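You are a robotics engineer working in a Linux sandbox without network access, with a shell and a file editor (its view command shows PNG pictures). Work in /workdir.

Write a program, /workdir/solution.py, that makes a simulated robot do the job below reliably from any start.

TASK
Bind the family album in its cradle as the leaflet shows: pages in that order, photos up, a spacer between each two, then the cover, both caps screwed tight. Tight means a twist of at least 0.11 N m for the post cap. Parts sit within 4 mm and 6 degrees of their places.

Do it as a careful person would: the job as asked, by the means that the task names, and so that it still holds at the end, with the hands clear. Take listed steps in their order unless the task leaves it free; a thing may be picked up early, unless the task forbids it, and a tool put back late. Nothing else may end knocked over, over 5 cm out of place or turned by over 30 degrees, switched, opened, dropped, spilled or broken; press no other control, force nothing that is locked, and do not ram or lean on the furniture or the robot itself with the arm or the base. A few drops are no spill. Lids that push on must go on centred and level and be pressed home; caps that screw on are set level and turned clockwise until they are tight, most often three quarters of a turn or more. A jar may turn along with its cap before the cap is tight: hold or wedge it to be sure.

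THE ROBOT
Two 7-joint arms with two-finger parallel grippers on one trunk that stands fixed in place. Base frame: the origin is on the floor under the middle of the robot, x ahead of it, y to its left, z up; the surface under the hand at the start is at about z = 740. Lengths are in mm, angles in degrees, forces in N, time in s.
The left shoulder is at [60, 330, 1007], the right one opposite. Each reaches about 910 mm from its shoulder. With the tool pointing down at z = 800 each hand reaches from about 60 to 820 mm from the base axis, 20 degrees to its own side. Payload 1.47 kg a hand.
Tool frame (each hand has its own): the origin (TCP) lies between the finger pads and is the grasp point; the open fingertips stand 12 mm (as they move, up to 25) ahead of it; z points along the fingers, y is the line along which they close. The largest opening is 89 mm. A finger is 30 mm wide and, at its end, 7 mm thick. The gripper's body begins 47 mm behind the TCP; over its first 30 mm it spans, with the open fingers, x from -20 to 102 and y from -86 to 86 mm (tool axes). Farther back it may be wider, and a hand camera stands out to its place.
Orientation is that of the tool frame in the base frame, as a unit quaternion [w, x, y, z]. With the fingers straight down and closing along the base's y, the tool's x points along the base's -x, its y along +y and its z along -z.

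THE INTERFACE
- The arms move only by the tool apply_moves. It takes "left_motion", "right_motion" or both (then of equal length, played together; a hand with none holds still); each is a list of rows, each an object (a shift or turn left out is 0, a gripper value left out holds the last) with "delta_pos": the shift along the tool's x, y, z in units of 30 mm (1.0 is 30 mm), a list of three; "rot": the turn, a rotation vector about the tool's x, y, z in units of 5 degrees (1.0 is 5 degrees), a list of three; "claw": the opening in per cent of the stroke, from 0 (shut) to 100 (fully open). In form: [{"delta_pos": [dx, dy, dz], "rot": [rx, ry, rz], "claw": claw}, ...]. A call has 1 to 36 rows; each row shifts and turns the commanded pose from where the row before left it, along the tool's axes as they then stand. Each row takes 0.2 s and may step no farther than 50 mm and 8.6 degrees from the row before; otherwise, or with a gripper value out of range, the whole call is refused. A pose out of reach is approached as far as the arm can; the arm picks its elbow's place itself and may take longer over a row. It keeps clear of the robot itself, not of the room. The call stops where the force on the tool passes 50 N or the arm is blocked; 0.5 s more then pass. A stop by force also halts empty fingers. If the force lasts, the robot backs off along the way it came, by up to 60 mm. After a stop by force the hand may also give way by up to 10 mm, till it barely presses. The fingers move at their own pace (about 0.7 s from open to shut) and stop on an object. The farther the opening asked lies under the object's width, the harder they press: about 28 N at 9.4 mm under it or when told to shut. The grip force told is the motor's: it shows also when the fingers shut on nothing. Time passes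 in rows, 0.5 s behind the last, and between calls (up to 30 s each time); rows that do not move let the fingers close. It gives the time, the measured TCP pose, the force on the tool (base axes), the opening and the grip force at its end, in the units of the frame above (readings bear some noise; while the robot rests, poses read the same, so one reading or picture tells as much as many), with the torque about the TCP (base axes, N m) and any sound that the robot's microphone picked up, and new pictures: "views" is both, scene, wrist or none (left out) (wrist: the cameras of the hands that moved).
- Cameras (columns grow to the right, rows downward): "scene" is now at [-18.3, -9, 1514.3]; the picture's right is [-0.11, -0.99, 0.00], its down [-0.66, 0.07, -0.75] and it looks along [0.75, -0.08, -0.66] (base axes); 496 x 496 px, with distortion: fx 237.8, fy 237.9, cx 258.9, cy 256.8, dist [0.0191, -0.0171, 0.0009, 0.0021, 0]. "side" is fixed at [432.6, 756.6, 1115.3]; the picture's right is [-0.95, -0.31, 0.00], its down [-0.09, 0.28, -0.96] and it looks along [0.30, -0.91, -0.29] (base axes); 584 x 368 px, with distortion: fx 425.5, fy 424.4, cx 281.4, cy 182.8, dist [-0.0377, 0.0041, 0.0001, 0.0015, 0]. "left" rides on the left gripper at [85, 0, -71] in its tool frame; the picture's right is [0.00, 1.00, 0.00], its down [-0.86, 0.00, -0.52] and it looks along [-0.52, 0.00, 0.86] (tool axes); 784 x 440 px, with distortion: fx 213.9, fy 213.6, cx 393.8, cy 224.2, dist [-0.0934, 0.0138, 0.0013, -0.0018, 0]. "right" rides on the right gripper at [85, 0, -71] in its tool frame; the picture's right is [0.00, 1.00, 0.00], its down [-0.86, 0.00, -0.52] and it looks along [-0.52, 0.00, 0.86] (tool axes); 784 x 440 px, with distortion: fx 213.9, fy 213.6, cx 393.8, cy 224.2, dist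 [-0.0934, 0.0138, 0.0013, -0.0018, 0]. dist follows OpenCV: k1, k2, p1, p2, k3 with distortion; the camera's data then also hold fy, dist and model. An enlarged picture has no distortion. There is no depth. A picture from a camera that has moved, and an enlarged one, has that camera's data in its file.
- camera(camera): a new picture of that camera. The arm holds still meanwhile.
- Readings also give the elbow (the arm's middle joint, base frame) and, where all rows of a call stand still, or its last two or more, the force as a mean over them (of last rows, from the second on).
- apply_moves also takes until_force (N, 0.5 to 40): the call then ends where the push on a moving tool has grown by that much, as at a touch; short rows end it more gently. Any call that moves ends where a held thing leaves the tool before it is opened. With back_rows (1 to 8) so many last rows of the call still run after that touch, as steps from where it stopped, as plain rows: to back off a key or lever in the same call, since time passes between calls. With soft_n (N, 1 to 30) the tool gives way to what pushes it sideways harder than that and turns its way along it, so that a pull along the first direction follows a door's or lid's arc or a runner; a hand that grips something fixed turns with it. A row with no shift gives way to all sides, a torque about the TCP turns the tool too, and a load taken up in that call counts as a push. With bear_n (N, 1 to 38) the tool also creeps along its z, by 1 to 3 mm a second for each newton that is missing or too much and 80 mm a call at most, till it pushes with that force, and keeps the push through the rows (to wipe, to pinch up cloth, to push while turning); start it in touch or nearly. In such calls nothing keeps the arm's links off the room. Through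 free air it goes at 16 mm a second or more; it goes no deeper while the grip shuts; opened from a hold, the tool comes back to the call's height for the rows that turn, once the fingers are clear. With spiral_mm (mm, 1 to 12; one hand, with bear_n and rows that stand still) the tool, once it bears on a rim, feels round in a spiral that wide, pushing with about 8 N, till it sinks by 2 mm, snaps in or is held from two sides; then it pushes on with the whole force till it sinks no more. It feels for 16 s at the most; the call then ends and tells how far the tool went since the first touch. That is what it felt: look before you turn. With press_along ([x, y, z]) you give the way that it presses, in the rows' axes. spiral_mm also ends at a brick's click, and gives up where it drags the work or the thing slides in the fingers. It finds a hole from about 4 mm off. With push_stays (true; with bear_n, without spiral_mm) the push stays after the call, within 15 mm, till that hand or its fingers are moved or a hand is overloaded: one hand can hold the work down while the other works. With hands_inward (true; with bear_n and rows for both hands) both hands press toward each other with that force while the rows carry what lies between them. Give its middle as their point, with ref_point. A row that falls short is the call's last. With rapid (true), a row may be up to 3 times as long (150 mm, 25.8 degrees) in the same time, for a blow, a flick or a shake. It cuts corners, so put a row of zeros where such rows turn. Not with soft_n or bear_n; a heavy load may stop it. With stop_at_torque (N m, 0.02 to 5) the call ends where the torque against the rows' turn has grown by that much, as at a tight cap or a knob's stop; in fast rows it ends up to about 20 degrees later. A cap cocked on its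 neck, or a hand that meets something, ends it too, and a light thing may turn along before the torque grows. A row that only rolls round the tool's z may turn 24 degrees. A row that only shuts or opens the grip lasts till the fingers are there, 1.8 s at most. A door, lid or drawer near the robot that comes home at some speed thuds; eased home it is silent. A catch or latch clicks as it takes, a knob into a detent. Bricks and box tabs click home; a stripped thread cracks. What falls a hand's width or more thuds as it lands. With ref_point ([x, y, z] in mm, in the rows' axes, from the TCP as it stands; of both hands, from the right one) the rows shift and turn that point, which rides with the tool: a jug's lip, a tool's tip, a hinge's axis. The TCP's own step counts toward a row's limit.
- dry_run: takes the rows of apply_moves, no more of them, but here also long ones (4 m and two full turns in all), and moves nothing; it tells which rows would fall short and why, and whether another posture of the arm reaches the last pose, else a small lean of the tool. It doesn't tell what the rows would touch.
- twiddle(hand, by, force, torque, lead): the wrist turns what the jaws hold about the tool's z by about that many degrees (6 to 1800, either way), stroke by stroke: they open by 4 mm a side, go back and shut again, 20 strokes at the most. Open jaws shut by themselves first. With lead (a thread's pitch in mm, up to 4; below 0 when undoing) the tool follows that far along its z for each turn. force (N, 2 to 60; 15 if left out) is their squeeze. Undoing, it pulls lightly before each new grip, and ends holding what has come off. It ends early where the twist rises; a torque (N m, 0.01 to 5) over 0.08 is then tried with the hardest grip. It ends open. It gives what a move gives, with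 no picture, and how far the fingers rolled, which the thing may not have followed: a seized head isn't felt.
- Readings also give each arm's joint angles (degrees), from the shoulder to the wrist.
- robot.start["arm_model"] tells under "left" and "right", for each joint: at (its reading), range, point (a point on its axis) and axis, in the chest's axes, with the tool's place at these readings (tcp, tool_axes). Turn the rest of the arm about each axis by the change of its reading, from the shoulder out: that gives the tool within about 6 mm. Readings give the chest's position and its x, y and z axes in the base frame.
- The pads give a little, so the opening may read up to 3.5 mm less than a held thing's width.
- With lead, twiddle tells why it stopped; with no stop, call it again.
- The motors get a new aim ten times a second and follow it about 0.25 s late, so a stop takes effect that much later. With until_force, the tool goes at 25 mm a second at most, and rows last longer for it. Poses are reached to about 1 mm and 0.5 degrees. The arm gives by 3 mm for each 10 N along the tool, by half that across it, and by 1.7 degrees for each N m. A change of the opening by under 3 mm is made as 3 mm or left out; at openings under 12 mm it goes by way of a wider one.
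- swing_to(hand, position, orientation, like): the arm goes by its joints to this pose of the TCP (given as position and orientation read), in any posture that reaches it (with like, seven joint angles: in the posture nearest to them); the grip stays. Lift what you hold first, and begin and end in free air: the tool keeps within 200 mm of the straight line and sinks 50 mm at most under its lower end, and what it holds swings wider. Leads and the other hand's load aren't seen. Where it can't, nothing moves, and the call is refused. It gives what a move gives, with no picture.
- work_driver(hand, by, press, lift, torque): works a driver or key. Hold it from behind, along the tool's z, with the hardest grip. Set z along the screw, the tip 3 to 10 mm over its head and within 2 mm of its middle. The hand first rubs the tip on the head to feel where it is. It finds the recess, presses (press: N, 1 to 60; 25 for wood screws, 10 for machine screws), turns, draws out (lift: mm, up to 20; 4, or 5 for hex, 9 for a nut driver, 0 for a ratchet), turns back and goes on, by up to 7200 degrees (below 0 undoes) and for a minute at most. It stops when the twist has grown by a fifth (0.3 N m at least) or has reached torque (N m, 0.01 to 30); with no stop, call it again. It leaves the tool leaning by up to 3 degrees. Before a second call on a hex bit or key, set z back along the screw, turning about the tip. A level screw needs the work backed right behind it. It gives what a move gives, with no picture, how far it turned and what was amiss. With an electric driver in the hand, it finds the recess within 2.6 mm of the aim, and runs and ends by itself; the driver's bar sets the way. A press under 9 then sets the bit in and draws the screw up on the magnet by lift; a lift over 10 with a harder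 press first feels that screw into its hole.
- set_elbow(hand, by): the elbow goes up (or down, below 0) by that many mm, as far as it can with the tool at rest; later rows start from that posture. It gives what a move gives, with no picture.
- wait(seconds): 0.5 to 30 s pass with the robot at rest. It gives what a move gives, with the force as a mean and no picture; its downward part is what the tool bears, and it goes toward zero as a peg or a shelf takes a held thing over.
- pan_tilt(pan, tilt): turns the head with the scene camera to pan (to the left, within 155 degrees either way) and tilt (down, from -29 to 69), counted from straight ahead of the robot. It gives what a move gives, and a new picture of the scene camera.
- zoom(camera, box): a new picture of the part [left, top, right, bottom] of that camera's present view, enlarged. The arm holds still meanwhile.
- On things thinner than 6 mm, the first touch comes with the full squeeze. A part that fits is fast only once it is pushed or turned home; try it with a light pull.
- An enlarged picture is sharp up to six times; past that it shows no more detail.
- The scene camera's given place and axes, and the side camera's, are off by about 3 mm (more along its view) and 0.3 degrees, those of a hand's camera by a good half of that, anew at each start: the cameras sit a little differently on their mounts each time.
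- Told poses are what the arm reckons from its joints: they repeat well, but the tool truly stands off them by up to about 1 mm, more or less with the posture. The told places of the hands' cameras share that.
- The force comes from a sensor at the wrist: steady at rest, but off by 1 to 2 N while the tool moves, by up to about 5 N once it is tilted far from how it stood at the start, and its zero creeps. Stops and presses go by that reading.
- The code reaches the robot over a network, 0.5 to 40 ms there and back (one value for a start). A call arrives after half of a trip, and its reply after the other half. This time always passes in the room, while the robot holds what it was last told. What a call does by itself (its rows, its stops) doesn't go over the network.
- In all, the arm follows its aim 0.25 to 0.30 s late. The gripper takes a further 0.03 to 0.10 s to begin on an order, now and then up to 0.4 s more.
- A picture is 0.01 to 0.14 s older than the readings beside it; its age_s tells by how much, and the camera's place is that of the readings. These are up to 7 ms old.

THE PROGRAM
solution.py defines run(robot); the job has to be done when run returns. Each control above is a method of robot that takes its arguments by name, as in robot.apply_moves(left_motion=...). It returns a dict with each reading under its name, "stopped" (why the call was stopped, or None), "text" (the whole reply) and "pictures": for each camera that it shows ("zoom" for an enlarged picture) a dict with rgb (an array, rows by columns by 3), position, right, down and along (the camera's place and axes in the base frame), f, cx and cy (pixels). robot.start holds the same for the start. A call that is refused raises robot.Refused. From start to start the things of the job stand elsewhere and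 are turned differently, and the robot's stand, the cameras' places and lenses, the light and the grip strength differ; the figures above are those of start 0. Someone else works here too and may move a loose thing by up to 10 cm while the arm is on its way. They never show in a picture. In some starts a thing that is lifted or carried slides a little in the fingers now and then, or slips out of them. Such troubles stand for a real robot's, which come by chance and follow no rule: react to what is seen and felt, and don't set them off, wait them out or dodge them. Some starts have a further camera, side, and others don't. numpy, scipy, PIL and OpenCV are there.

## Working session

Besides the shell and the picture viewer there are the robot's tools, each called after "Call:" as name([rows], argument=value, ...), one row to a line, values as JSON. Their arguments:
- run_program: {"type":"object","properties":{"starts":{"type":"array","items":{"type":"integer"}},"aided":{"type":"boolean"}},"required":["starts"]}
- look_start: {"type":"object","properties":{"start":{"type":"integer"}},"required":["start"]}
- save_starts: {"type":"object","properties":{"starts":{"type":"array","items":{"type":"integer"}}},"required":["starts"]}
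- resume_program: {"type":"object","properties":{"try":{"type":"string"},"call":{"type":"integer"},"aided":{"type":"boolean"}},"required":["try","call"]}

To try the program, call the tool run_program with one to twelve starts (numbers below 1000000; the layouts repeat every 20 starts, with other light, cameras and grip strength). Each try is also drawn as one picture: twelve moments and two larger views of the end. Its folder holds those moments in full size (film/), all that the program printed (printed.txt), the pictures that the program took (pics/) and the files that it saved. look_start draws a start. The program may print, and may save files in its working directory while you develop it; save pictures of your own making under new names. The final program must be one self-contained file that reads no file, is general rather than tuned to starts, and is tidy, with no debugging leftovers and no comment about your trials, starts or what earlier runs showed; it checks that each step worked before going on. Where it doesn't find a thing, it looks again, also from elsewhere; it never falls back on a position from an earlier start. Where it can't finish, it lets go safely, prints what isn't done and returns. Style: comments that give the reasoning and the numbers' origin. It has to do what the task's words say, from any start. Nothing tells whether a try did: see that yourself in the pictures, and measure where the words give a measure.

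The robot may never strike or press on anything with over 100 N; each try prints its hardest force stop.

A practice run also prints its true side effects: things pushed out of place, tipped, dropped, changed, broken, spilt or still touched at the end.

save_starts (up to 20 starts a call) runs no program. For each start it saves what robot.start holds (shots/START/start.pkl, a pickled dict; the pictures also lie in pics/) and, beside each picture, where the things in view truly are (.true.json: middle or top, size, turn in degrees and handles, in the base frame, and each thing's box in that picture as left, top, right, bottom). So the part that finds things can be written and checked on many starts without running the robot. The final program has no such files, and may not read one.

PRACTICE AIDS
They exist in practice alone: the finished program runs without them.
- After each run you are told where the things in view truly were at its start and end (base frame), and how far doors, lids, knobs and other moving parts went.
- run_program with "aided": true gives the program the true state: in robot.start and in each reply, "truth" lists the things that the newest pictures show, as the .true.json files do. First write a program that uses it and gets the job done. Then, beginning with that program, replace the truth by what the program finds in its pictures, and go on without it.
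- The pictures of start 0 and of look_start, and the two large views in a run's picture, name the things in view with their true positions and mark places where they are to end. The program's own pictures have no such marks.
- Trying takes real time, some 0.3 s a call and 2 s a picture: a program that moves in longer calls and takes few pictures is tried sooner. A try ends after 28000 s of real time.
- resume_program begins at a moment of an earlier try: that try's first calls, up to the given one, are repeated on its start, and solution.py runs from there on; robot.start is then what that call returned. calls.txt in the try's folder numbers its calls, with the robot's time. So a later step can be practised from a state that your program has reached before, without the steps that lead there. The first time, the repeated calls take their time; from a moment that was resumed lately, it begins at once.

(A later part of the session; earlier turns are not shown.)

```bash
cd /workdir && ls && cat src/f2_stray.py
```

```text
aik.py
an1.py
an2.py
bak
col.pk
col.py
cs.sh
e1.py
e2.py
e3.py
e4.py
e5.py
e6.py
e7.py
e8.py
ed.py
expo.py
final.sh
fk.py
gt.pk
h1.py
h2.py
h3.py
ht.pk
ht.py
ht2.py
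hunt.py
hv.py
hz.py
kin.py
lg.sh
lint.py
mk.sh
mktab.py
mont.py
off.py
pics
qs.py
rect.py
runs
s2.sh
s3.sh
shots
sl.sh
solution.py
src
start0
stats.py
summ.py
t1.py
t10.py
t11.py
t12.py
t13.py
t14.py
t15.py
t16.py
t17.py
t18.py
t19.py
t2.py
t20.py
t21.py
t22.py
t23.py
t24.py
t25.py
t26.py
t27.py
t28.py
t29.py
t3.py
t30.py
t31.py
t32.py
t33.py
t34.py
t35.py
t36.py
t4.py
t5.py
t6.py
t7.py
t8.py
t9.py
tile.py
v
xbase.py

    # ------------------------------------------------------------ a sheet that has fallen

    def nearer_hand(self, point):
        return min(self.right, self.left, key=lambda hand: np.linalg.norm(point - hand.shoulder))

    def views_round(self, spot, margin):
        """Pictures of a spot from the head, and from a hand on as many sides as it reaches."""
        hand = self.nearer_hand(spot)
        self.park(self.right)
        self.park(self.left)
        self.cell.turn_head(spot)
        space = [[*spot[:2], z] for z in (TABLE, RACK_TOP + 20)]
        views = [self.cell.look("scene", space, margin)]
        for bearing in hand.side * (np.arange(-80, 150, 40) + 9 * (self.again % 4)):
            # So the spot shows above the picture's middle, clear of the fingers.
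            R = downward(bearing, 49)
            lookout = Pose([*spot[:2], TABLE + 410] - 200 * level(bearing) - R @ LENS, R)
            if hand.stretch(lookout) < FULL_STRETCH - 10 and lookout.backed(WRIST[0]).p[0] > 100:
                with suppress(Trouble):
                    hand.swing(lookout)
                    hand.grip(STROKE)
                    views.append(self.cell.look(hand.name, space, margin))
        self.park(hand)
        return views

    def see_stray(self, sheet):
        """Its pose.  A far find is looked at again from round about it."""
        others = [other.colour for other in (self.top, *self.sheets[1:]) if other]
        tint = rather_than(sheet.colour, [WOOD_COLOUR, *others])
        # The table's edge is 240 mm before the posts; what seems to lie farther out is on the
        # floor.  The search stops short of leaflet and tray, which could pass for a sheet.
        near, far = self.spine.p[0] - 290, self.spine.p[0] + 150
        ys = np.linspace(self.rack[1] - 300, self.tray.p[1] - 140, 4)
        strips = [([near, a, TABLE], [far, b, RACK_TOP]) for a, b in zip(ys, ys[1:])]
        for _ in range(2):
            spot = sheet.lost_at
            views = self.views_round(spot, 380)
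            score, pose = max((hunt(views, tint, *strip) for strip in strips), key=lambda f: f[0])
            DBG(len(views), score, pose, 'tilt', np.degrees(np.arccos(abs(pose.R[2, 2]))))
            sheet.lost_at = pose.p
            if np.linalg.norm((pose.p - spot)[:2]) < 90:
                break
        if score < 0.2 or pose.p[0] < near:   # a sheet in plain view scores 0.4 or more
            raise Trouble("it has fallen and cannot be seen")
        pose = right_way_round(views, hued(sheet.colour), pose)
        DBG(pose, pose.R[:, 0], pose.R[:, 2])
        return pose

    def reach_for_stray(self, sheet):
        """One that still stands on its bound end is taken there.  Any other is slid to a clear
        bay at the table's edge, and turned till its free end juts out."""
        pose = Pose(np.zeros(3))
        for round_ in range(10):
            before, pose = pose, self.see_stray(sheet)
            stuck = pose.gap(before)[0] < 15
            if pose.R[2, 0] > 0.64:   # steeper than 40 degrees
                return self.stand_up(sheet, pose)
            x, y, _ = pose.p
            self.table_edge = edge = self.table_edge or self.feel_edge(y)
            beside = y - self.rack[1]
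            # Right of the rack the hand has to come aslant, past the arm's own foot.
            bay = self.spine.p[1] - 120 if beside > 0 else self.rack[1] - 280
            slant = 0 if beside > 0 else np.clip((bay + 590) / 4, 0, 35)
            askew = -heading(turn(Z, -slant) @ -pose.R[:, 0])
            near, far = max(edge + 12, 315 - slant), edge + 60 - 0.6 * slant
            if x > self.rack[0] - 60 and -150 < beside < 100 and not stuck:
                # On or behind the rack: out to the side, where no sheet stands in the way.
                self.drag(sheet, pose, x, self.rack[1] + (150 if beside > -40 else -190))
            elif beside > 0 and x > edge + 90:
                # Out from between rack, cradle and tray; aslant by turns, in case it is wedged.
                self.drag(sheet, pose, edge + 24, y + (0, 70, -50)[round_ % 3])
            elif abs(y - bay) > 40 or abs(askew) > 15 and not edge + 12 < x < edge + 36:
                self.drag(sheet, pose, edge + 22, bay)   # from here its corners pass the cradle
            elif abs(askew) > 15:
                self.spin(pose, askew)
            elif not near < x < far:
                self.drag(sheet, pose, (near + far) / 2, y)
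            else:
                self.view_album()   # the fall may have knocked its top sheet off the posts
                self.park(self.right)
                return self.scoop(pose)
        raise Trouble("it cannot be brought to the table's edge")

    def stand_up(self, sheet, pose):
        """It may lean on a neighbour.  The gap between them is wider lower down, so the fingers
        take it from the side, set it upright, and glide round it to the free end."""
        hand = self.right
        lean = np.degrees(np.arcsin(pose.R[2, 2]))
        tipped = [pose.turned(pose.R[:, 1], angle, pose @ HOLED_END)
                  for angle in np.linspace(0, -lean, 5)]
        # All of these stay on the margin.  One that leans little has room at its top.
        entries = [right_grip(-15, -53, 70), right_grip(15, -53, 50), right_grip(79, -25, 0)]
        entries = [entry for entry in entries[::1 if abs(lean) > 7 else -1]
                   if max(hand.stretch(step @ entry) for step in tipped) < FULL_STRETCH - 5]
        if not entries:
            raise Trouble("it stands out of reach")
        entry, plan = entries[max(self.again - 1, 0) % len(entries)], plan_draw(hand, tipped[-1])
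        DBG(lean, len(entries), entry)
        before = (pose @ entry).backed(60)
        hand.swing(hand.within_reach(before.at_height(TABLE + 310)))
        hand.move(before, width=12)
        if hand.move(pose @ entry, until_force=4):
            raise Trouble("the fingers met something beside it")
        hand.grip(0)
        self.check_hold(hand, sheet.thickness)
        hand.move(*[step.shifted(Z) @ entry for step in tipped], speed=40, spin=20)
        hand.grip(10)
        if entry.p[1] < -50:
            hand.move(tipped[-1] @ right_grip(68, -50, 45), speed=80)
        hand.move(plan[1], speed=80)
        return plan

    def feel_edge(self, stray_y):
        """Where the table ends toward the robot, felt well beside the fallen sheet."""
        hand = self.right
        y = -60 if stray_y < -290 else -520   # between these stands the arm's own foot
        above = pinch(np.array([self.spine.p[0] - 280, y, TABLE + 40]), 90, 0)
        hand.swing(above.at_height(TABLE + 310))
        for _ in range(4):
            hand.move(above, width=0)
            if not hand.move(above.shifted(-48 * Z), until_force=3):
                break
            hand.move(above)
            above = above.shifted(-40 * X)
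        if not hand.move(hand.aim.shifted(120 * X), until_force=3):
            raise Trouble("the table's edge cannot be felt")
        edge = hand.pose.p[0] + 7   # a finger's thickness
        DBG(edge, self.spine.p[0] - edge)
        hand.move(hand.aim.shifted(-15 * X), above)
        return edge

    def slide(self, point, shift, turn_by=0, about=None):
        """Press the shut fingertips on a sheet and move them; they hold better than the table."""
        hand = self.nearer_hand(point + shift / 2)
        # The camera has to stay on the side away from the rack.
        tool = pinch(point, np.copysign(90, point[1] - self.rack[1]) - turn_by / 2, 0)
        hand.swing(hand.within_reach(tool.at_height(TABLE + 310)))
        hand.grip(0)
        if (hand.move(tool.shifted(30 * Z), until_force=6)
                or not hand.move(tool.shifted(-15 * Z), until_force=2.5)):
            raise Trouble("it is not where it was seen")
        start = hand.aim
        path = [start.turned(Z, share * turn_by, about).shifted(share * shift)
                for share in np.linspace(0, 1, 7)]
        # The harder the press, the faster the fingers follow a sheet that comes off its prop.
        hand.move(start, start, *path, speed=max(30, np.linalg.norm(shift) / 5), spin=30,
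                  bear_n=9 if point[2] > TABLE + 12 else 4)
        DBG(hand.pose, hand.read("ft_force"))
        hand.rise(hand.aim.p[2] + 50)

    def drag(self, sheet, pose, x, y):
        """Near its middle a propped sheet cannot tip; but the fingers have to be over the table,
        and the gripper, 60 mm thick to either side, off the sheets in the rack."""
        others = [rods(other.pose, 60, (90, -65, 90, 65))[0] for other in self.sheets[1:]]

        def merit(point):
            return (min(point[0] - self.table_edge - 22, 0) + min(clearance(point, others) - 25, 0)
                    - np.linalg.norm(point - pose.p) / 3)

        point = max(pose @ [[a, b, 0] for a in spread(72, 8) for b in spread(48, 8)], key=merit)
        if clearance(point, others) < 0:
            raise Trouble("it lies among the other sheets, out of the fingers' reach")
        sheet.lost_at = np.array([x, y, pose.p[2]])
        self.slide(point, sheet.lost_at - pose.p)

    def spin(self, pose, turn_by):
        """A sheet does not follow a twist of the fingers, but it follows a corner led round
        its middle, by four fifths.  That corner must move onto the table, or the middle
        drifts off it."""
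        way = np.sign(turn_by)
        corners = [(way * heading(corner - pose.p), corner) for corner in pose @ corners_within(9)]
        start, corner = min((pair for pair in corners if pair[0] > -95), key=lambda pair: pair[0])
        self.slide(corner, np.zeros(3), way * min(1.2 * abs(turn_by), 35 - start, 90), pose.p)

    def scoop(self, pose):
        """The lower finger lifts the end that juts out, till the sheet lies between the fingers.
        The hand is pitched down so far that it clears the plate on which the arms stand: by 50
        degrees for a sheet's middle at x = 335, and by 1 degree less for each 3.5 mm more."""
        hand, grip, opening = self.right, top_grip(0), 42
        pitch = max(50 - (pose.p[0] - 335) / 3.5, 35) + self.again
        flat = Pose([*pose.p[:2], TABLE + PAGE],
                    axes(level(heading(pose.R[:, 0])), np.sign(pose.R[2, 2]) * Z))
        hinge, axis = flat @ HOLED_END, np.cross(flat.R[:, 0], Z)
        raised = flat.turned(axis, pitch, hinge)
        hold = raised @ grip
        on_lower_finger = raised @ FREE_END - opening / 2 * np.cross(axis, raised.R[:, 0])
        # Half the opening makes up the last 7 degrees.
        path = [hold.shifted(flat.turned(axis, angle, hinge) @ FREE_END - on_lower_finger)
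                for angle in np.linspace(-1, pitch - 7, 8)]
        before = path[0].shifted(25 * flat.R[:, 0])
        hand.swing(before.shifted([100, 0, 280]), then=before)
        hand.move(before.shifted(60 * Z), before, width=opening)
        if hand.move(path[0], until_force=4):
            raise Trouble("the fingers met something beside it")
        hand.move(*path, speed=50)
        # Then it is to hang plumb, turned so that the last joint keeps off its ends.
        over, roll = hold.p + 80 * X, np.clip(hand.read("joint angles")[6], -90, 90)
        plumb = lifted(Pose(over, downward(hand.azimuth(over) - roll)), grip, CARRY_HEIGHT)
        return grip, hold, hold.shifted(70 * Z), hand.within_reach(plumb)
```

```bash
cd /workdir && cat src/f_job.py
```

```text
# ---------------------------------------------------------------- the job

class Job:
    """The steps of the job, and what is known about the things so far."""

    def __init__(self, robot):
        self.cell = Cell(robot)
        self.left, self.right = self.cell.left, self.cell.right
        self.sheets = []          # those still to come
        self.bearer = None        # the hand that has the next one
        self.top = None           # the last one laid
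        self.stack_top = BACK_TOP
        self.spine = None         # the posts' frame, as last seen
        self.tray = None
        self.vacant = None        # a place on its rails from which a spacer was taken
        self.rack = None          # its middle
        self.table_edge = None    # its x; felt only where a fallen sheet calls for it
        self.capped = []          # the posts that bear a tight cap
        self.riding = 0           # the album's side that stands too high: -1 near, 1 far
        self.again = 0            # how often the present step has gone wrong
        self.let_go = False       # whether its part has been left on the posts

    # ------------------------------------------------------------ trouble

    def attempt(self, name, step):
        """Do a step, afresh after each trouble; tells whether it is done."""
        self.let_go = False
        for self.again in range(8):
            try:
                step()
                return True
            except (Trouble, ValueError, cv2.error) as why:
                print(f"{name}: {why}")
                DBG('TROUBLE', name, why)
            if self.cell.knocks > 1:
                break   # things are not as they seem, and going on would do harm
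            self.clear(keep_sheet=True)
        return False

    def clear(self, keep_sheet=False):
        """Put back what the hands hold, and take them out of the way.  A sheet that has
        got as far as the handover is kept as long as there is hope."""
        self.note_loss()
        for hand in sorted((self.right, self.left), key=lambda hand: hand.holds):
            if keep_sheet and hand.holds and (self.sheet_offered or self.sheet_passed):
                continue
            for action in (self.unload, self.park):
                try:
                    action(hand)
                except Trouble as why:
                    print(why)
                self.note_loss()

    def unload(self, hand):
        """Open the fingers just enough to come free, so they push nothing beside them."""
        if hand.holds:
            hand.put_back()
        hand.load = None
        if not self.parked(hand):
            hand.grip(hand.width + 8)
            hand.move(hand.aim.backed(70), speed=80)

    def note_loss(self):
        """A sheet that has left its hand short of the posts is sought where that happened.
        Over its slot it may have fallen back; over the posts, onto them."""
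        hand = self.bearer
        if hand is None or hand.holds:
            return
        sheet, self.bearer = self.sheets[0], None
        sheet.lost_at = hand.pose @ (90 * Z)
        if sheet.pose is not None and np.linalg.norm(sheet.lost_at - sheet.pose.p) > 150:
            sheet.pose = None
        self.let_go = hand is self.left and sheet.lost_at[2] < POST_TIP + 40

    @property
    def sheet_offered(self):
        return self.right.holds and (self.right.pose @ self.right.load).gap(HANDOVER)[0] < 15

    @property
    def sheet_passed(self):
        return self.bearer is self.left and self.left.holds

    def check_hold(self, hand, width):
        # The pads give, so the opening may read less than a thick thing's width.
        if not max(width / 2, width - 4) < hand.width < min(width + 4, 1.7 * width):
            raise Trouble(f"it is not in the {hand.name} hand")

    # ------------------------------------------------------------ finding

    def rest(self, hand):
        """Out to the side, an arm is in the way of neither the other nor the head.
        A swing does not tip a load, so the left hand stays level with a sheet."""
        if hand is self.left and self.sheet_passed:
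            return Pose([430, 560, TABLE + 380], turn(Z, 50) @ (HANDOVER @ SIDE_GRIP).R)
        return Pose([330, -480 * hand.side, TABLE + 360], downward(0))

    def parked(self, hand):
        return hand.aim.gap(self.rest(hand))[0] < 5

    def park(self, hand):
        if not self.parked(hand):
            hand.rise(TABLE + 320 + 60 * hand.holds)
            hand.swing(self.rest(hand))

    def overviews(self):
        """Pictures of the whole table, each from another place."""
        table = [[400, -520, TABLE], [400, 540, TABLE],
                 [1100, -400, TABLE + 270], [1100, 400, TABLE + 270]]
        self.park(self.right)
        self.park(self.left)
        for aside in (0, 200):
            self.cell.turn_head(np.array([650, aside, TABLE + 60]))
            yield self.cell.look("scene", table, aside)
        for hand in (self.right, self.left):
            if not hand.holds:
                hand.swing(Pose([400, -150 * hand.side, TABLE + 400], downward(0, 55)))
                yield self.cell.look(hand.name, table, 0)
                self.park(hand)

    def seek(self, what, finder):
        """What the finder makes of the first overview in which it sees the thing."""
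        for view in self.overviews():
            found = finder(view)
            if found is not None:
                self.park(self.right)
                self.park(self.left)
                return found
        raise Trouble(f"{what} cannot be seen")

    def see_leaflet(self, view):
        """It stands somewhere behind the work and leans back by 30 degrees."""
        guess = Pose([900, 0, TABLE + 131], turn(Y, 30) @ axes(-Y, -X))
        score, pose = scan(view, LEAFLET, guess, 320, 8, spread(36, 3), WHITE)[0]
        view = self.cell.look(view.camera, pose @ LEAFLET.rim, 30)
        blank = copy.copy(view)   # without the printed frame, which would pass for the rim
        blank.tones = tones(cv2.medianBlur(view.rgb, 9))
        pose, share = refine(blank, LEAFLET, pose, (8, 8, 8, 2, 1, 3), 10)
        colours = read_leaflet(view, pose)
        DBG(score, share, np.array(colours).ravel())
        # Above this brightness a colour is clipped; another camera may show it better.
        clipped = max(colour[0] for colour in colours) > 5.35 + 0.1 * self.again
        return colours if score > 0.65 and share > 0.6 and not clipped else None

    def see_rack(self, view):
        """The clearest sheet gives the rack's line, along which the others stand.  They are
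        matched to the leaflet all at once: a cast of the light then cancels out."""
        def tint(image):
            return np.max([sheet.tint(image) for sheet in self.sheets], axis=0)

        outline = sheet_end(28, 4)
        anywhere = standing(580, -280)   # the search covers the right half of the work top
        _, first = scan(view, outline, anywhere, 280, 4, spread(40, 4), tint)[0]
        line = turn(Z, heading(first.R[:, 1]) - 90)
        ends = [first @ FREE_END + x * line[:, 0] for x in (-150, 150)]
        view = self.cell.look(view.camera, ends, 90)
        # A photo's edge may outscore a dark sheet, so some spare outlines take part.
        scores, poses = zip(*scan(view, outline, first, (200, 14), 2, spread(4, 2), tint, line,
                                  len(self.sheets) + 3, 24))
        gaps = colour_gaps([sheet.colour for sheet in self.sheets],
                           [sheet_colour(view, pose) for pose in poses])
        matches = linear_sum_assignment(gaps - scores)[1]
        DBG([(round(scores[i], 2), round(gaps[k, i], 2)) for k, i in enumerate(matches)])
        if min(scores[i] for i in matches) < 0.45:
            return None
        for sheet, i in zip(self.sheets, matches):
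            sheet.pose = poses[i]
        self.rack = np.mean([sheet.pose.p for sheet in self.sheets], axis=0)
        return True

    def see_tray(self, view):
        anywhere = Pose([620, 200, RAIL_TOP])
        score, tray = scan(view, TRAY, anywhere, 320, 5, spread(45, 3), pale_wood)[0]
        DBG(score, tray)
        return tray if score > 0.5 else None

    def see_album(self, view, guess, reach, turns, step, least):
        """The posts' frame, from the topmost sheet or else from the endpaper."""
        outline, tint, to_posts = ENDPAPER, WHITE, ENDPAPER_POSTS
        if self.top is not None:
            outline, tint, to_posts = SHEET, self.top.tint, SHEET_HOLES
        guess = guess.at_height(self.stack_top) @ to_posts.inverse()
        found = locate(view, outline, guess, reach, turns, step, (5, 5, 0, 0, 0, 4), tint,
                       least=least)
        return None if found is None else (found @ to_posts).at_height(POST_TIP)

    def find_album(self):
        anywhere = Pose([620, 90, 0])
        self.spine = self.seek("the album",
                               lambda view: self.see_album(view, anywhere, 300, 30, 4, 0.55))

    def view_album(self):
        """Look down on the album with the right hand, and seek it if it is gone."""
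        hand = self.right
        self.park(self.left)
        for _ in range(2):
            hand.rise(TABLE + 200)
            lookout = overhead(hand, self.spine @ [0, -55, -7], 210 + 10 * self.again)
            hand.move(lookout, width=STROKE)
            view = self.cell.look("right", self.spine @ SHEET_HOLES.inverse() @ SHEET_CORNERS, 45)
            spine = self.see_album(view, self.spine, 20, 4, 2, 0.3)
            if spine is not None:
                self.spine = spine
                return view
            self.find_album()
        raise Trouble("the album cannot be seen from above")

    def see_posts(self, camera, reach, posts=PAIR):
        view = self.cell.look(camera, self.spine @ posts, reach + 8)
        spine = find_posts(view, self.spine.at_height(POST_TIP), reach, self.stack_top, posts)
        if spine is None:
            raise Trouble("the posts are not where they were")
        self.spine = spine

    def calibrate(self, hand):
        """A hand's camera sits up to 4 mm off its told place.  Seen at three rolls of
        the wrist, the endpaper seems to circle by that error; its height gives the rest."""
        paper = self.spine.at_height(BACK_TOP) @ ENDPAPER_POSTS.inverse()

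        def pose(lean, roll=0):
            return Pose(paper.p, downward(hand.azimuth(paper.p), lean) @ turn(Z, roll)).backed(65)

        lean = hand.least_lean(pose)
        hand.move(pose(lean).at_height(TABLE + 280).shifted([-80, 0, 0]), width=STROKE)
        # Unknowns: the endpaper's place and the camera's error.  The height is known well.
        rows, seen = [[0, 0, 10, 0, 0, 0]], [[10 * BACK_TOP]]
        for roll in (0, 75, -75):
            hand.move(pose(lean, roll))
            view = self.cell.look(hand.name, paper @ ENDPAPER.rim, 20)
            found = locate(view, ENDPAPER, paper, 21, 2, 3, (5, 5, 5, 0, 0, 3), WHITE, least=0.4)
            if found is None:
                raise Trouble("the album has moved")
            rows.append(np.hstack([np.eye(3), -hand.pose.R]))
            seen.append(found.p)
        solution, misfit = np.linalg.lstsq(np.vstack(rows), np.concatenate(seen), rcond=None)[:2]
        DBG(solution, misfit)
        if misfit[0] > 4:
            raise Trouble("the album has moved")
        hand.mount_error += solution[3:]
        hand.move(pose(lean))
        self.park(hand)
        self.spine = upright(Pose(solution[:3], found.R), POST_TIP) @ ENDPAPER_POSTS

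    def get_ready(self):
        """Read the leaflet, find tray and album, and true up both hands' cameras."""
        colours = self.seek("the leaflet", self.see_leaflet)
        self.sheets = [Sheet(f"page {i + 1}", colour, PAGE) for i, colour in enumerate(colours[:4])]
        self.sheets.append(Sheet("the cover", colours[4], COVER))
        self.tray = self.seek("the tray", self.see_tray)
        self.find_album()
        self.calibrate(self.left)
        self.calibrate(self.right)

    def check_stack(self, hand, outline, thickness, tint):
        """A sheet or spacer has to lie flat on the stack: only with both posts through
        its holes can it lie that low.  If so, it counts to the stack."""
        guess = self.spine.at_height(self.stack_top + thickness)
        view = self.cell.look(hand.name, guess @ outline.rim, 32)
        found = locate(view, outline, guess, (10, 28), 3, 1, (2, 2, 4, 0, 2, 2), tint, least=0.35)
        leeway = max((POST_TIP - guess.p[2]) / 3, 4)   # heights are seen to some 3 mm
        if found is None or np.abs((found @ PAIR)[:, 2] - guess.p[2]).max() > leeway:
            raise Trouble("it does not lie on the posts")
        self.stack_top += thickness
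        self.spine = upright(found, POST_TIP)

    # ------------------------------------------------------------ sheets

    def add_sheet(self):
        """Lay the next sheet; after trouble, go on from where it is by then."""
        sheet, hand = self.sheets[0], self.right
        if self.let_go:
            # If the second look fails too, it counts as fallen.
            self.let_go, sheet.pose, sheet.lost_at = False, None, self.spine @ [0, -70, 0]
            hand.move(overhead(hand, self.spine.p, 210 + 15 * self.again), width=STROKE)
        else:
            if self.sheet_passed:
                self.view_album()
                self.park(hand)
                self.left.swing(HANDOVER @ SHEET_HOLES @ self.left.load.inverse())
            else:
                if not self.sheet_offered:
                    self.draw_sheet(sheet)
                self.pass_sheet(sheet)
            self.lay_sheet(sheet)
        self.check_stack(hand, BOUND_END, sheet.thickness, sheet.tint)
        self.top = self.sheets.pop(0)
        self.park(hand)   # it hangs in the left hand's way out

    def reach_into_rack(self, sheet):
        """Set the right hand's fingers astride a sheet in its slot; gives the plan to draw it."""
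        hand = self.right
        if sheet.pose is None:
            self.seek(sheet.name, self.see_rack)
        grip = plan_draw(hand, sheet.pose)[0]
        # From 35 mm before the sheet the camera sees its face, and so its lean.
        _, across, normal = sheet.pose.R.T
        lookout = (sheet.pose @ grip).shifted(75 * Z + 35 * normal).turned(across, -15)
        self.park(self.left)
        self.park(hand)
        hand.swing(lookout.shifted([-50, 0, 50]))
        hand.move(lookout, width=18)
        view = self.cell.look("right", sheet.pose @ SHEET_CORNERS, 35)
        nearby = [other.colour for other in self.sheets if other.pose.gap(sheet.pose)[0] < 105]
        guess, sheet.pose = sheet.pose, None
        score, guess = scan(view, sheet_end(60, 5), guess, 20, 1.5, spread(4, 1), sheet.tint)[0]
        pose, share = refine(view, sheet_end(130, 12), guess, (1.5, 4, 6, 3, 4, 0), 3)
        gaps = colour_gaps(nearby, [sheet_colour(view, pose)])
        DBG(score, share, pose @ [90, 0, 0], np.degrees(np.arcsin(pose.R[2, 2])), gaps.ravel(), sheet.name)
        # Should the rack have been shifted, this would be a neighbour, whose colour fits
        # better by 0.06 or more; the cameras' own differences make up to 0.02.
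        if score < 0.35 or share < 0.6 or gaps[0] > gaps.min() + 0.02 + 0.004 * self.again:
            raise Trouble("it is not where it was seen")
        face = pose.shifted((RACK_TOP - (pose @ FREE_END)[2]) * Z)
        pose = face.backed(sheet.thickness / 2)
        grip, hold, free, out = plan_draw(hand, pose)
        # Keep to the middle between its neighbours, which lean by 2 mm over the fingers' depth.
        tops = np.array([(pose.inverse() @ other.pose @ FREE_END)[2] for other in self.sheets[1:]])
        middle = (tops[tops > 0].min(initial=40) + tops[tops < 0].max(initial=-40)) / 2
        astride = Pose((pose @ grip).p + np.clip(middle + 2, -4, 2) * pose.R[:, 2], hold.R)
        hand.move(astride.shifted(34 * pose.R[:, 0]), speed=100)
        if hand.move(astride, until_force=5):
            raise Trouble("the fingers met something beside it")
        sheet.pose = face
        return grip, hold, free, out

    def draw_sheet(self, sheet):
        """Take a sheet with the right hand and bring it to the handover."""
        hand = self.right
        if sheet.lost_at is None and self.again > 4:
            sheet.lost_at = self.rack   # not in a slot, it may lie near by
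        astray = sheet.pose is None and sheet.lost_at is not None
        reach = self.reach_for_stray if astray else self.reach_into_rack
        grip, hold, free, out = reach(sheet)
        hand.move(hold, speed=30, width=8)
        hand.grip(0)
        self.check_hold(hand, sheet.thickness)
        self.bearer, hand.load, hand.way_back = hand, grip.inverse(), [hold]
        hand.carry(free, speed=50)
        hand.carry(out, speed=100, spin=30)
        # Draw it in before turning it, which takes reach; but keep it well over the table.
        near = Pose([np.clip(self.spine.p[0] - 110, 440, 550), -230, out.p[2]], out.R)
        offer = HANDOVER @ grip
        hand.raise_elbow()
        path = [lifted(near.toward(offer, share), grip, CARRY_HEIGHT - 20 * share ** 2)
                for share in np.linspace(0, 0.9, 10)]
        hand.carry(*map(hand.within_reach, path))
        hand.carry(offer)
        self.check_hold(hand, sheet.thickness)

    def pass_sheet(self, sheet):
        """From the right hand to the left, whose camera first sees how it hangs."""
        left, right = self.left, self.right
        right.raise_elbow()
        guess = right.pose @ right.load
        for back, aside in ((75, 160), (100, 120), (50, 200)):
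            left.swing((guess @ SIDE_GRIP).backed(back).shifted(aside * Y))
            view = self.cell.look("left", guess @ SHEET_CORNERS, 40)
            pose = locate(view, SHEET, guess, 36, 20, 3, (5, 5, 1, 0, 0, 4),
                          sheet.tint, guess.R, 0.27)
            if pose is not None:
                break
        else:
            raise Trouble("it cannot be seen in the right hand")
        take = pose.backed(sheet.thickness / 2) @ SIDE_GRIP
        # The upper arm passes the upright here, where rows may spin the shoulder to its end.
        left.swing(take.backed(75))
        left.grip(30)
        left.move(take, speed=80)
        left.grip(0)
        self.check_hold(left, sheet.thickness)
        self.bearer, left.load, right.load = left, left.pose.inverse() @ pose @ SHEET_HOLES, None
        # Should all else fail, it can be left lying on top of the posts.
        left.way_back = [self.over_posts(sheet, z) for z in (POST_TIP, TABLE + 250)]
        right.grip(30)
        right.move(right.aim.backed(40), right.aim.backed(40).shifted([-40, -170, -30]))

    def over_posts(self, sheet, z, aside=0):
        """The left hand's pose with the sheet's underside this high at the holes."""
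        place = self.spine.at_height(z + sheet.thickness) @ Pose([0, aside, 0], turn(X, -LAY_TILT))
        return place @ self.left.load.inverse()

    def see_holes(self, sheet):
        """How the sheet lies in the left hand; the wider search is for one that has slid."""
        guess = self.left.pose @ self.left.load
        for reach, turns in ((8, 4), (45, 20)):
            view = self.cell.look("right", guess @ PAIR, reach + 22)
            found = locate(view, BOUND_END, guess, reach, turns, 1.5, (3, 3, 3, 0, 0, 3),
                           sheet.tint, guess.R, 0.3)
            if found is not None:
                found, share = refine(view, HOLES, found, (1, 1, 2, 0, 0, 1), 1)
                DBG(share, guess.inverse() @ found)
                if share > 0.7:
                    self.left.load = self.left.pose.inverse() @ found
                    return
        raise Trouble("its holes cannot be seen")

    def line_up(self, place, see):
        """Bring the holes of what the left hand holds over the posts, look and correct.
        Holes of 8 mm take the posts' 3.4 mm tips from 2.3 mm off."""
        hand = self.left
        for _ in range(4):
            hand.move(place(POST_TIP + 11), place(POST_TIP + 4.5), speed=60)
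            see()
            off = np.abs(hand.pose @ hand.load @ PAIR - self.spine @ PAIR)[:, :2].max()
            DBG(off)
            if off < 0.85:
                break
        if off > 1.5:
            raise Trouble("it does not stay over the posts")

    def thread(self, sheet, most_torque):
        """Lower the holes over the posts; if they catch, lift the sheet off again."""
        hand = self.left
        self.see_posts("right", 15)
        hand.move(self.over_posts(sheet, POST_TIP + 16), speed=80)
        self.see_holes(sheet)
        self.line_up(lambda z: self.over_posts(sheet, z), lambda: self.see_holes(sheet))
        free = hand.read("ft_torque")
        low = self.over_posts(sheet, max(self.stack_top + 3.5, BACK_TOP + 9))
        blocked = hand.move(low, speed=15, until_force=15)   # rubbing holes take 6 N at most
        DBG(hand.read("ft_torque") - free, blocked)
        caught = blocked or (hand.read("ft_torque") - free) @ self.spine.R[:, 0] > most_torque
        if caught:
            above, beside = (self.over_posts(sheet, POST_TIP + 25, aside) for aside in (0, -38))
            hand.move(above, beside, speed=40)
        return not caught

    def lay_sheet(self, sheet):
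        """The sheet first waits 38 mm aside, where it leaves the posts in the camera's view."""
        left, right = self.left, self.right
        beside = self.over_posts(sheet, POST_TIP + 25, -38)
        left.move(beside.at_height(TABLE + 270))
        left.move(beside)
        lookout = overhead(right, self.spine @ [0, -5, 0], 210)
        right.move(lookout.shifted(60 * Z), lookout, width=STROKE)
        # Caught on a post's tip, the sheet twists the hand with some 0.4 N m; holes that
        # merely rub on the posts give up to 0.3.
        if not any(self.thread(sheet, most_torque) for most_torque in (0.25, 0.3, 0.35)):
            raise Trouble("it does not go over the posts")
        bound = left.pose @ left.load
        self.bearer, left.load, self.let_go = None, None, True
        left.grip(sheet.thickness + 5)
        # Slide out under the free end: drawn back, the finger would let the sheet tip off a post.
        out = left.aim.shifted(-76 * bound.R[:, 1]).turned(bound.R[:, 0], 2, bound.p)
        left.move(out, speed=100)
        left.move(out.backed(70), out.backed(70).shifted([0, 60, 120]))

    def nudge(self, hand, start, end, facing):
        """Push the album with the sides of the open fingers, 16 mm from their middle."""
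        def beside(point, lean):
            return pinch(point - 16 * unit(end - start), facing, lean)

        lean = hand.least_lean(lambda lean: beside(start, lean))
        hand.move(beside(start, lean).shifted(45 * Z), width=70)
        if hand.move(beside(start, lean), until_force=4):
            raise Trouble("the fingers met something beside the album")
        hand.move(beside(end, lean), speed=10, until_force=3)
        hand.move(beside(start, lean), beside(start, lean).shifted(45 * Z), speed=80)

    def square_up(self):
        """The finger drags the loose album a little with each sheet: push it home again."""
        for pushes in range(4):
            view = self.view_album()
            guess = self.spine.at_height(FENCE_TOP) @ Pose([0, 15, 0])
            home = locate(view, FENCE, guess, (6, 22), 3, 2, (3, 3, 0, 0, 0, 3), pale_wood,
                          least=0.35)
            if home is None:
                raise Trouble("the cradle cannot be seen")
            creep = (home.inverse() @ self.spine.p)[1]
            DBG(home.inverse() @ self.spine)
            if creep > -1.5 - 0.3 * pushes:   # well within the 4 mm that the task allows
                return
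            # The sheets' free ends lie 168 mm from the posts.
            start, end = home @ [[0, y - 168, -1] for y in (creep - 8, 1.5)]
            self.nudge(self.right, start, end, heading(home.R[:, 1]))
        raise Trouble("the album does not go home in its cradle")

    def push_off_fence(self, side):
        """One side of the album rides on the cradle's fence: push it in, just over the fence."""
        self.view_album()
        self.park(self.right)
        path = self.spine.at_height(FENCE_TOP + 2) @ [[side * (65 + x), -40, 0] for x in (14, -7)]
        self.left.move(overhead(self.left, self.spine.p, 260))
        self.nudge(self.left, *path, heading(self.spine.R[:, 0]))
```

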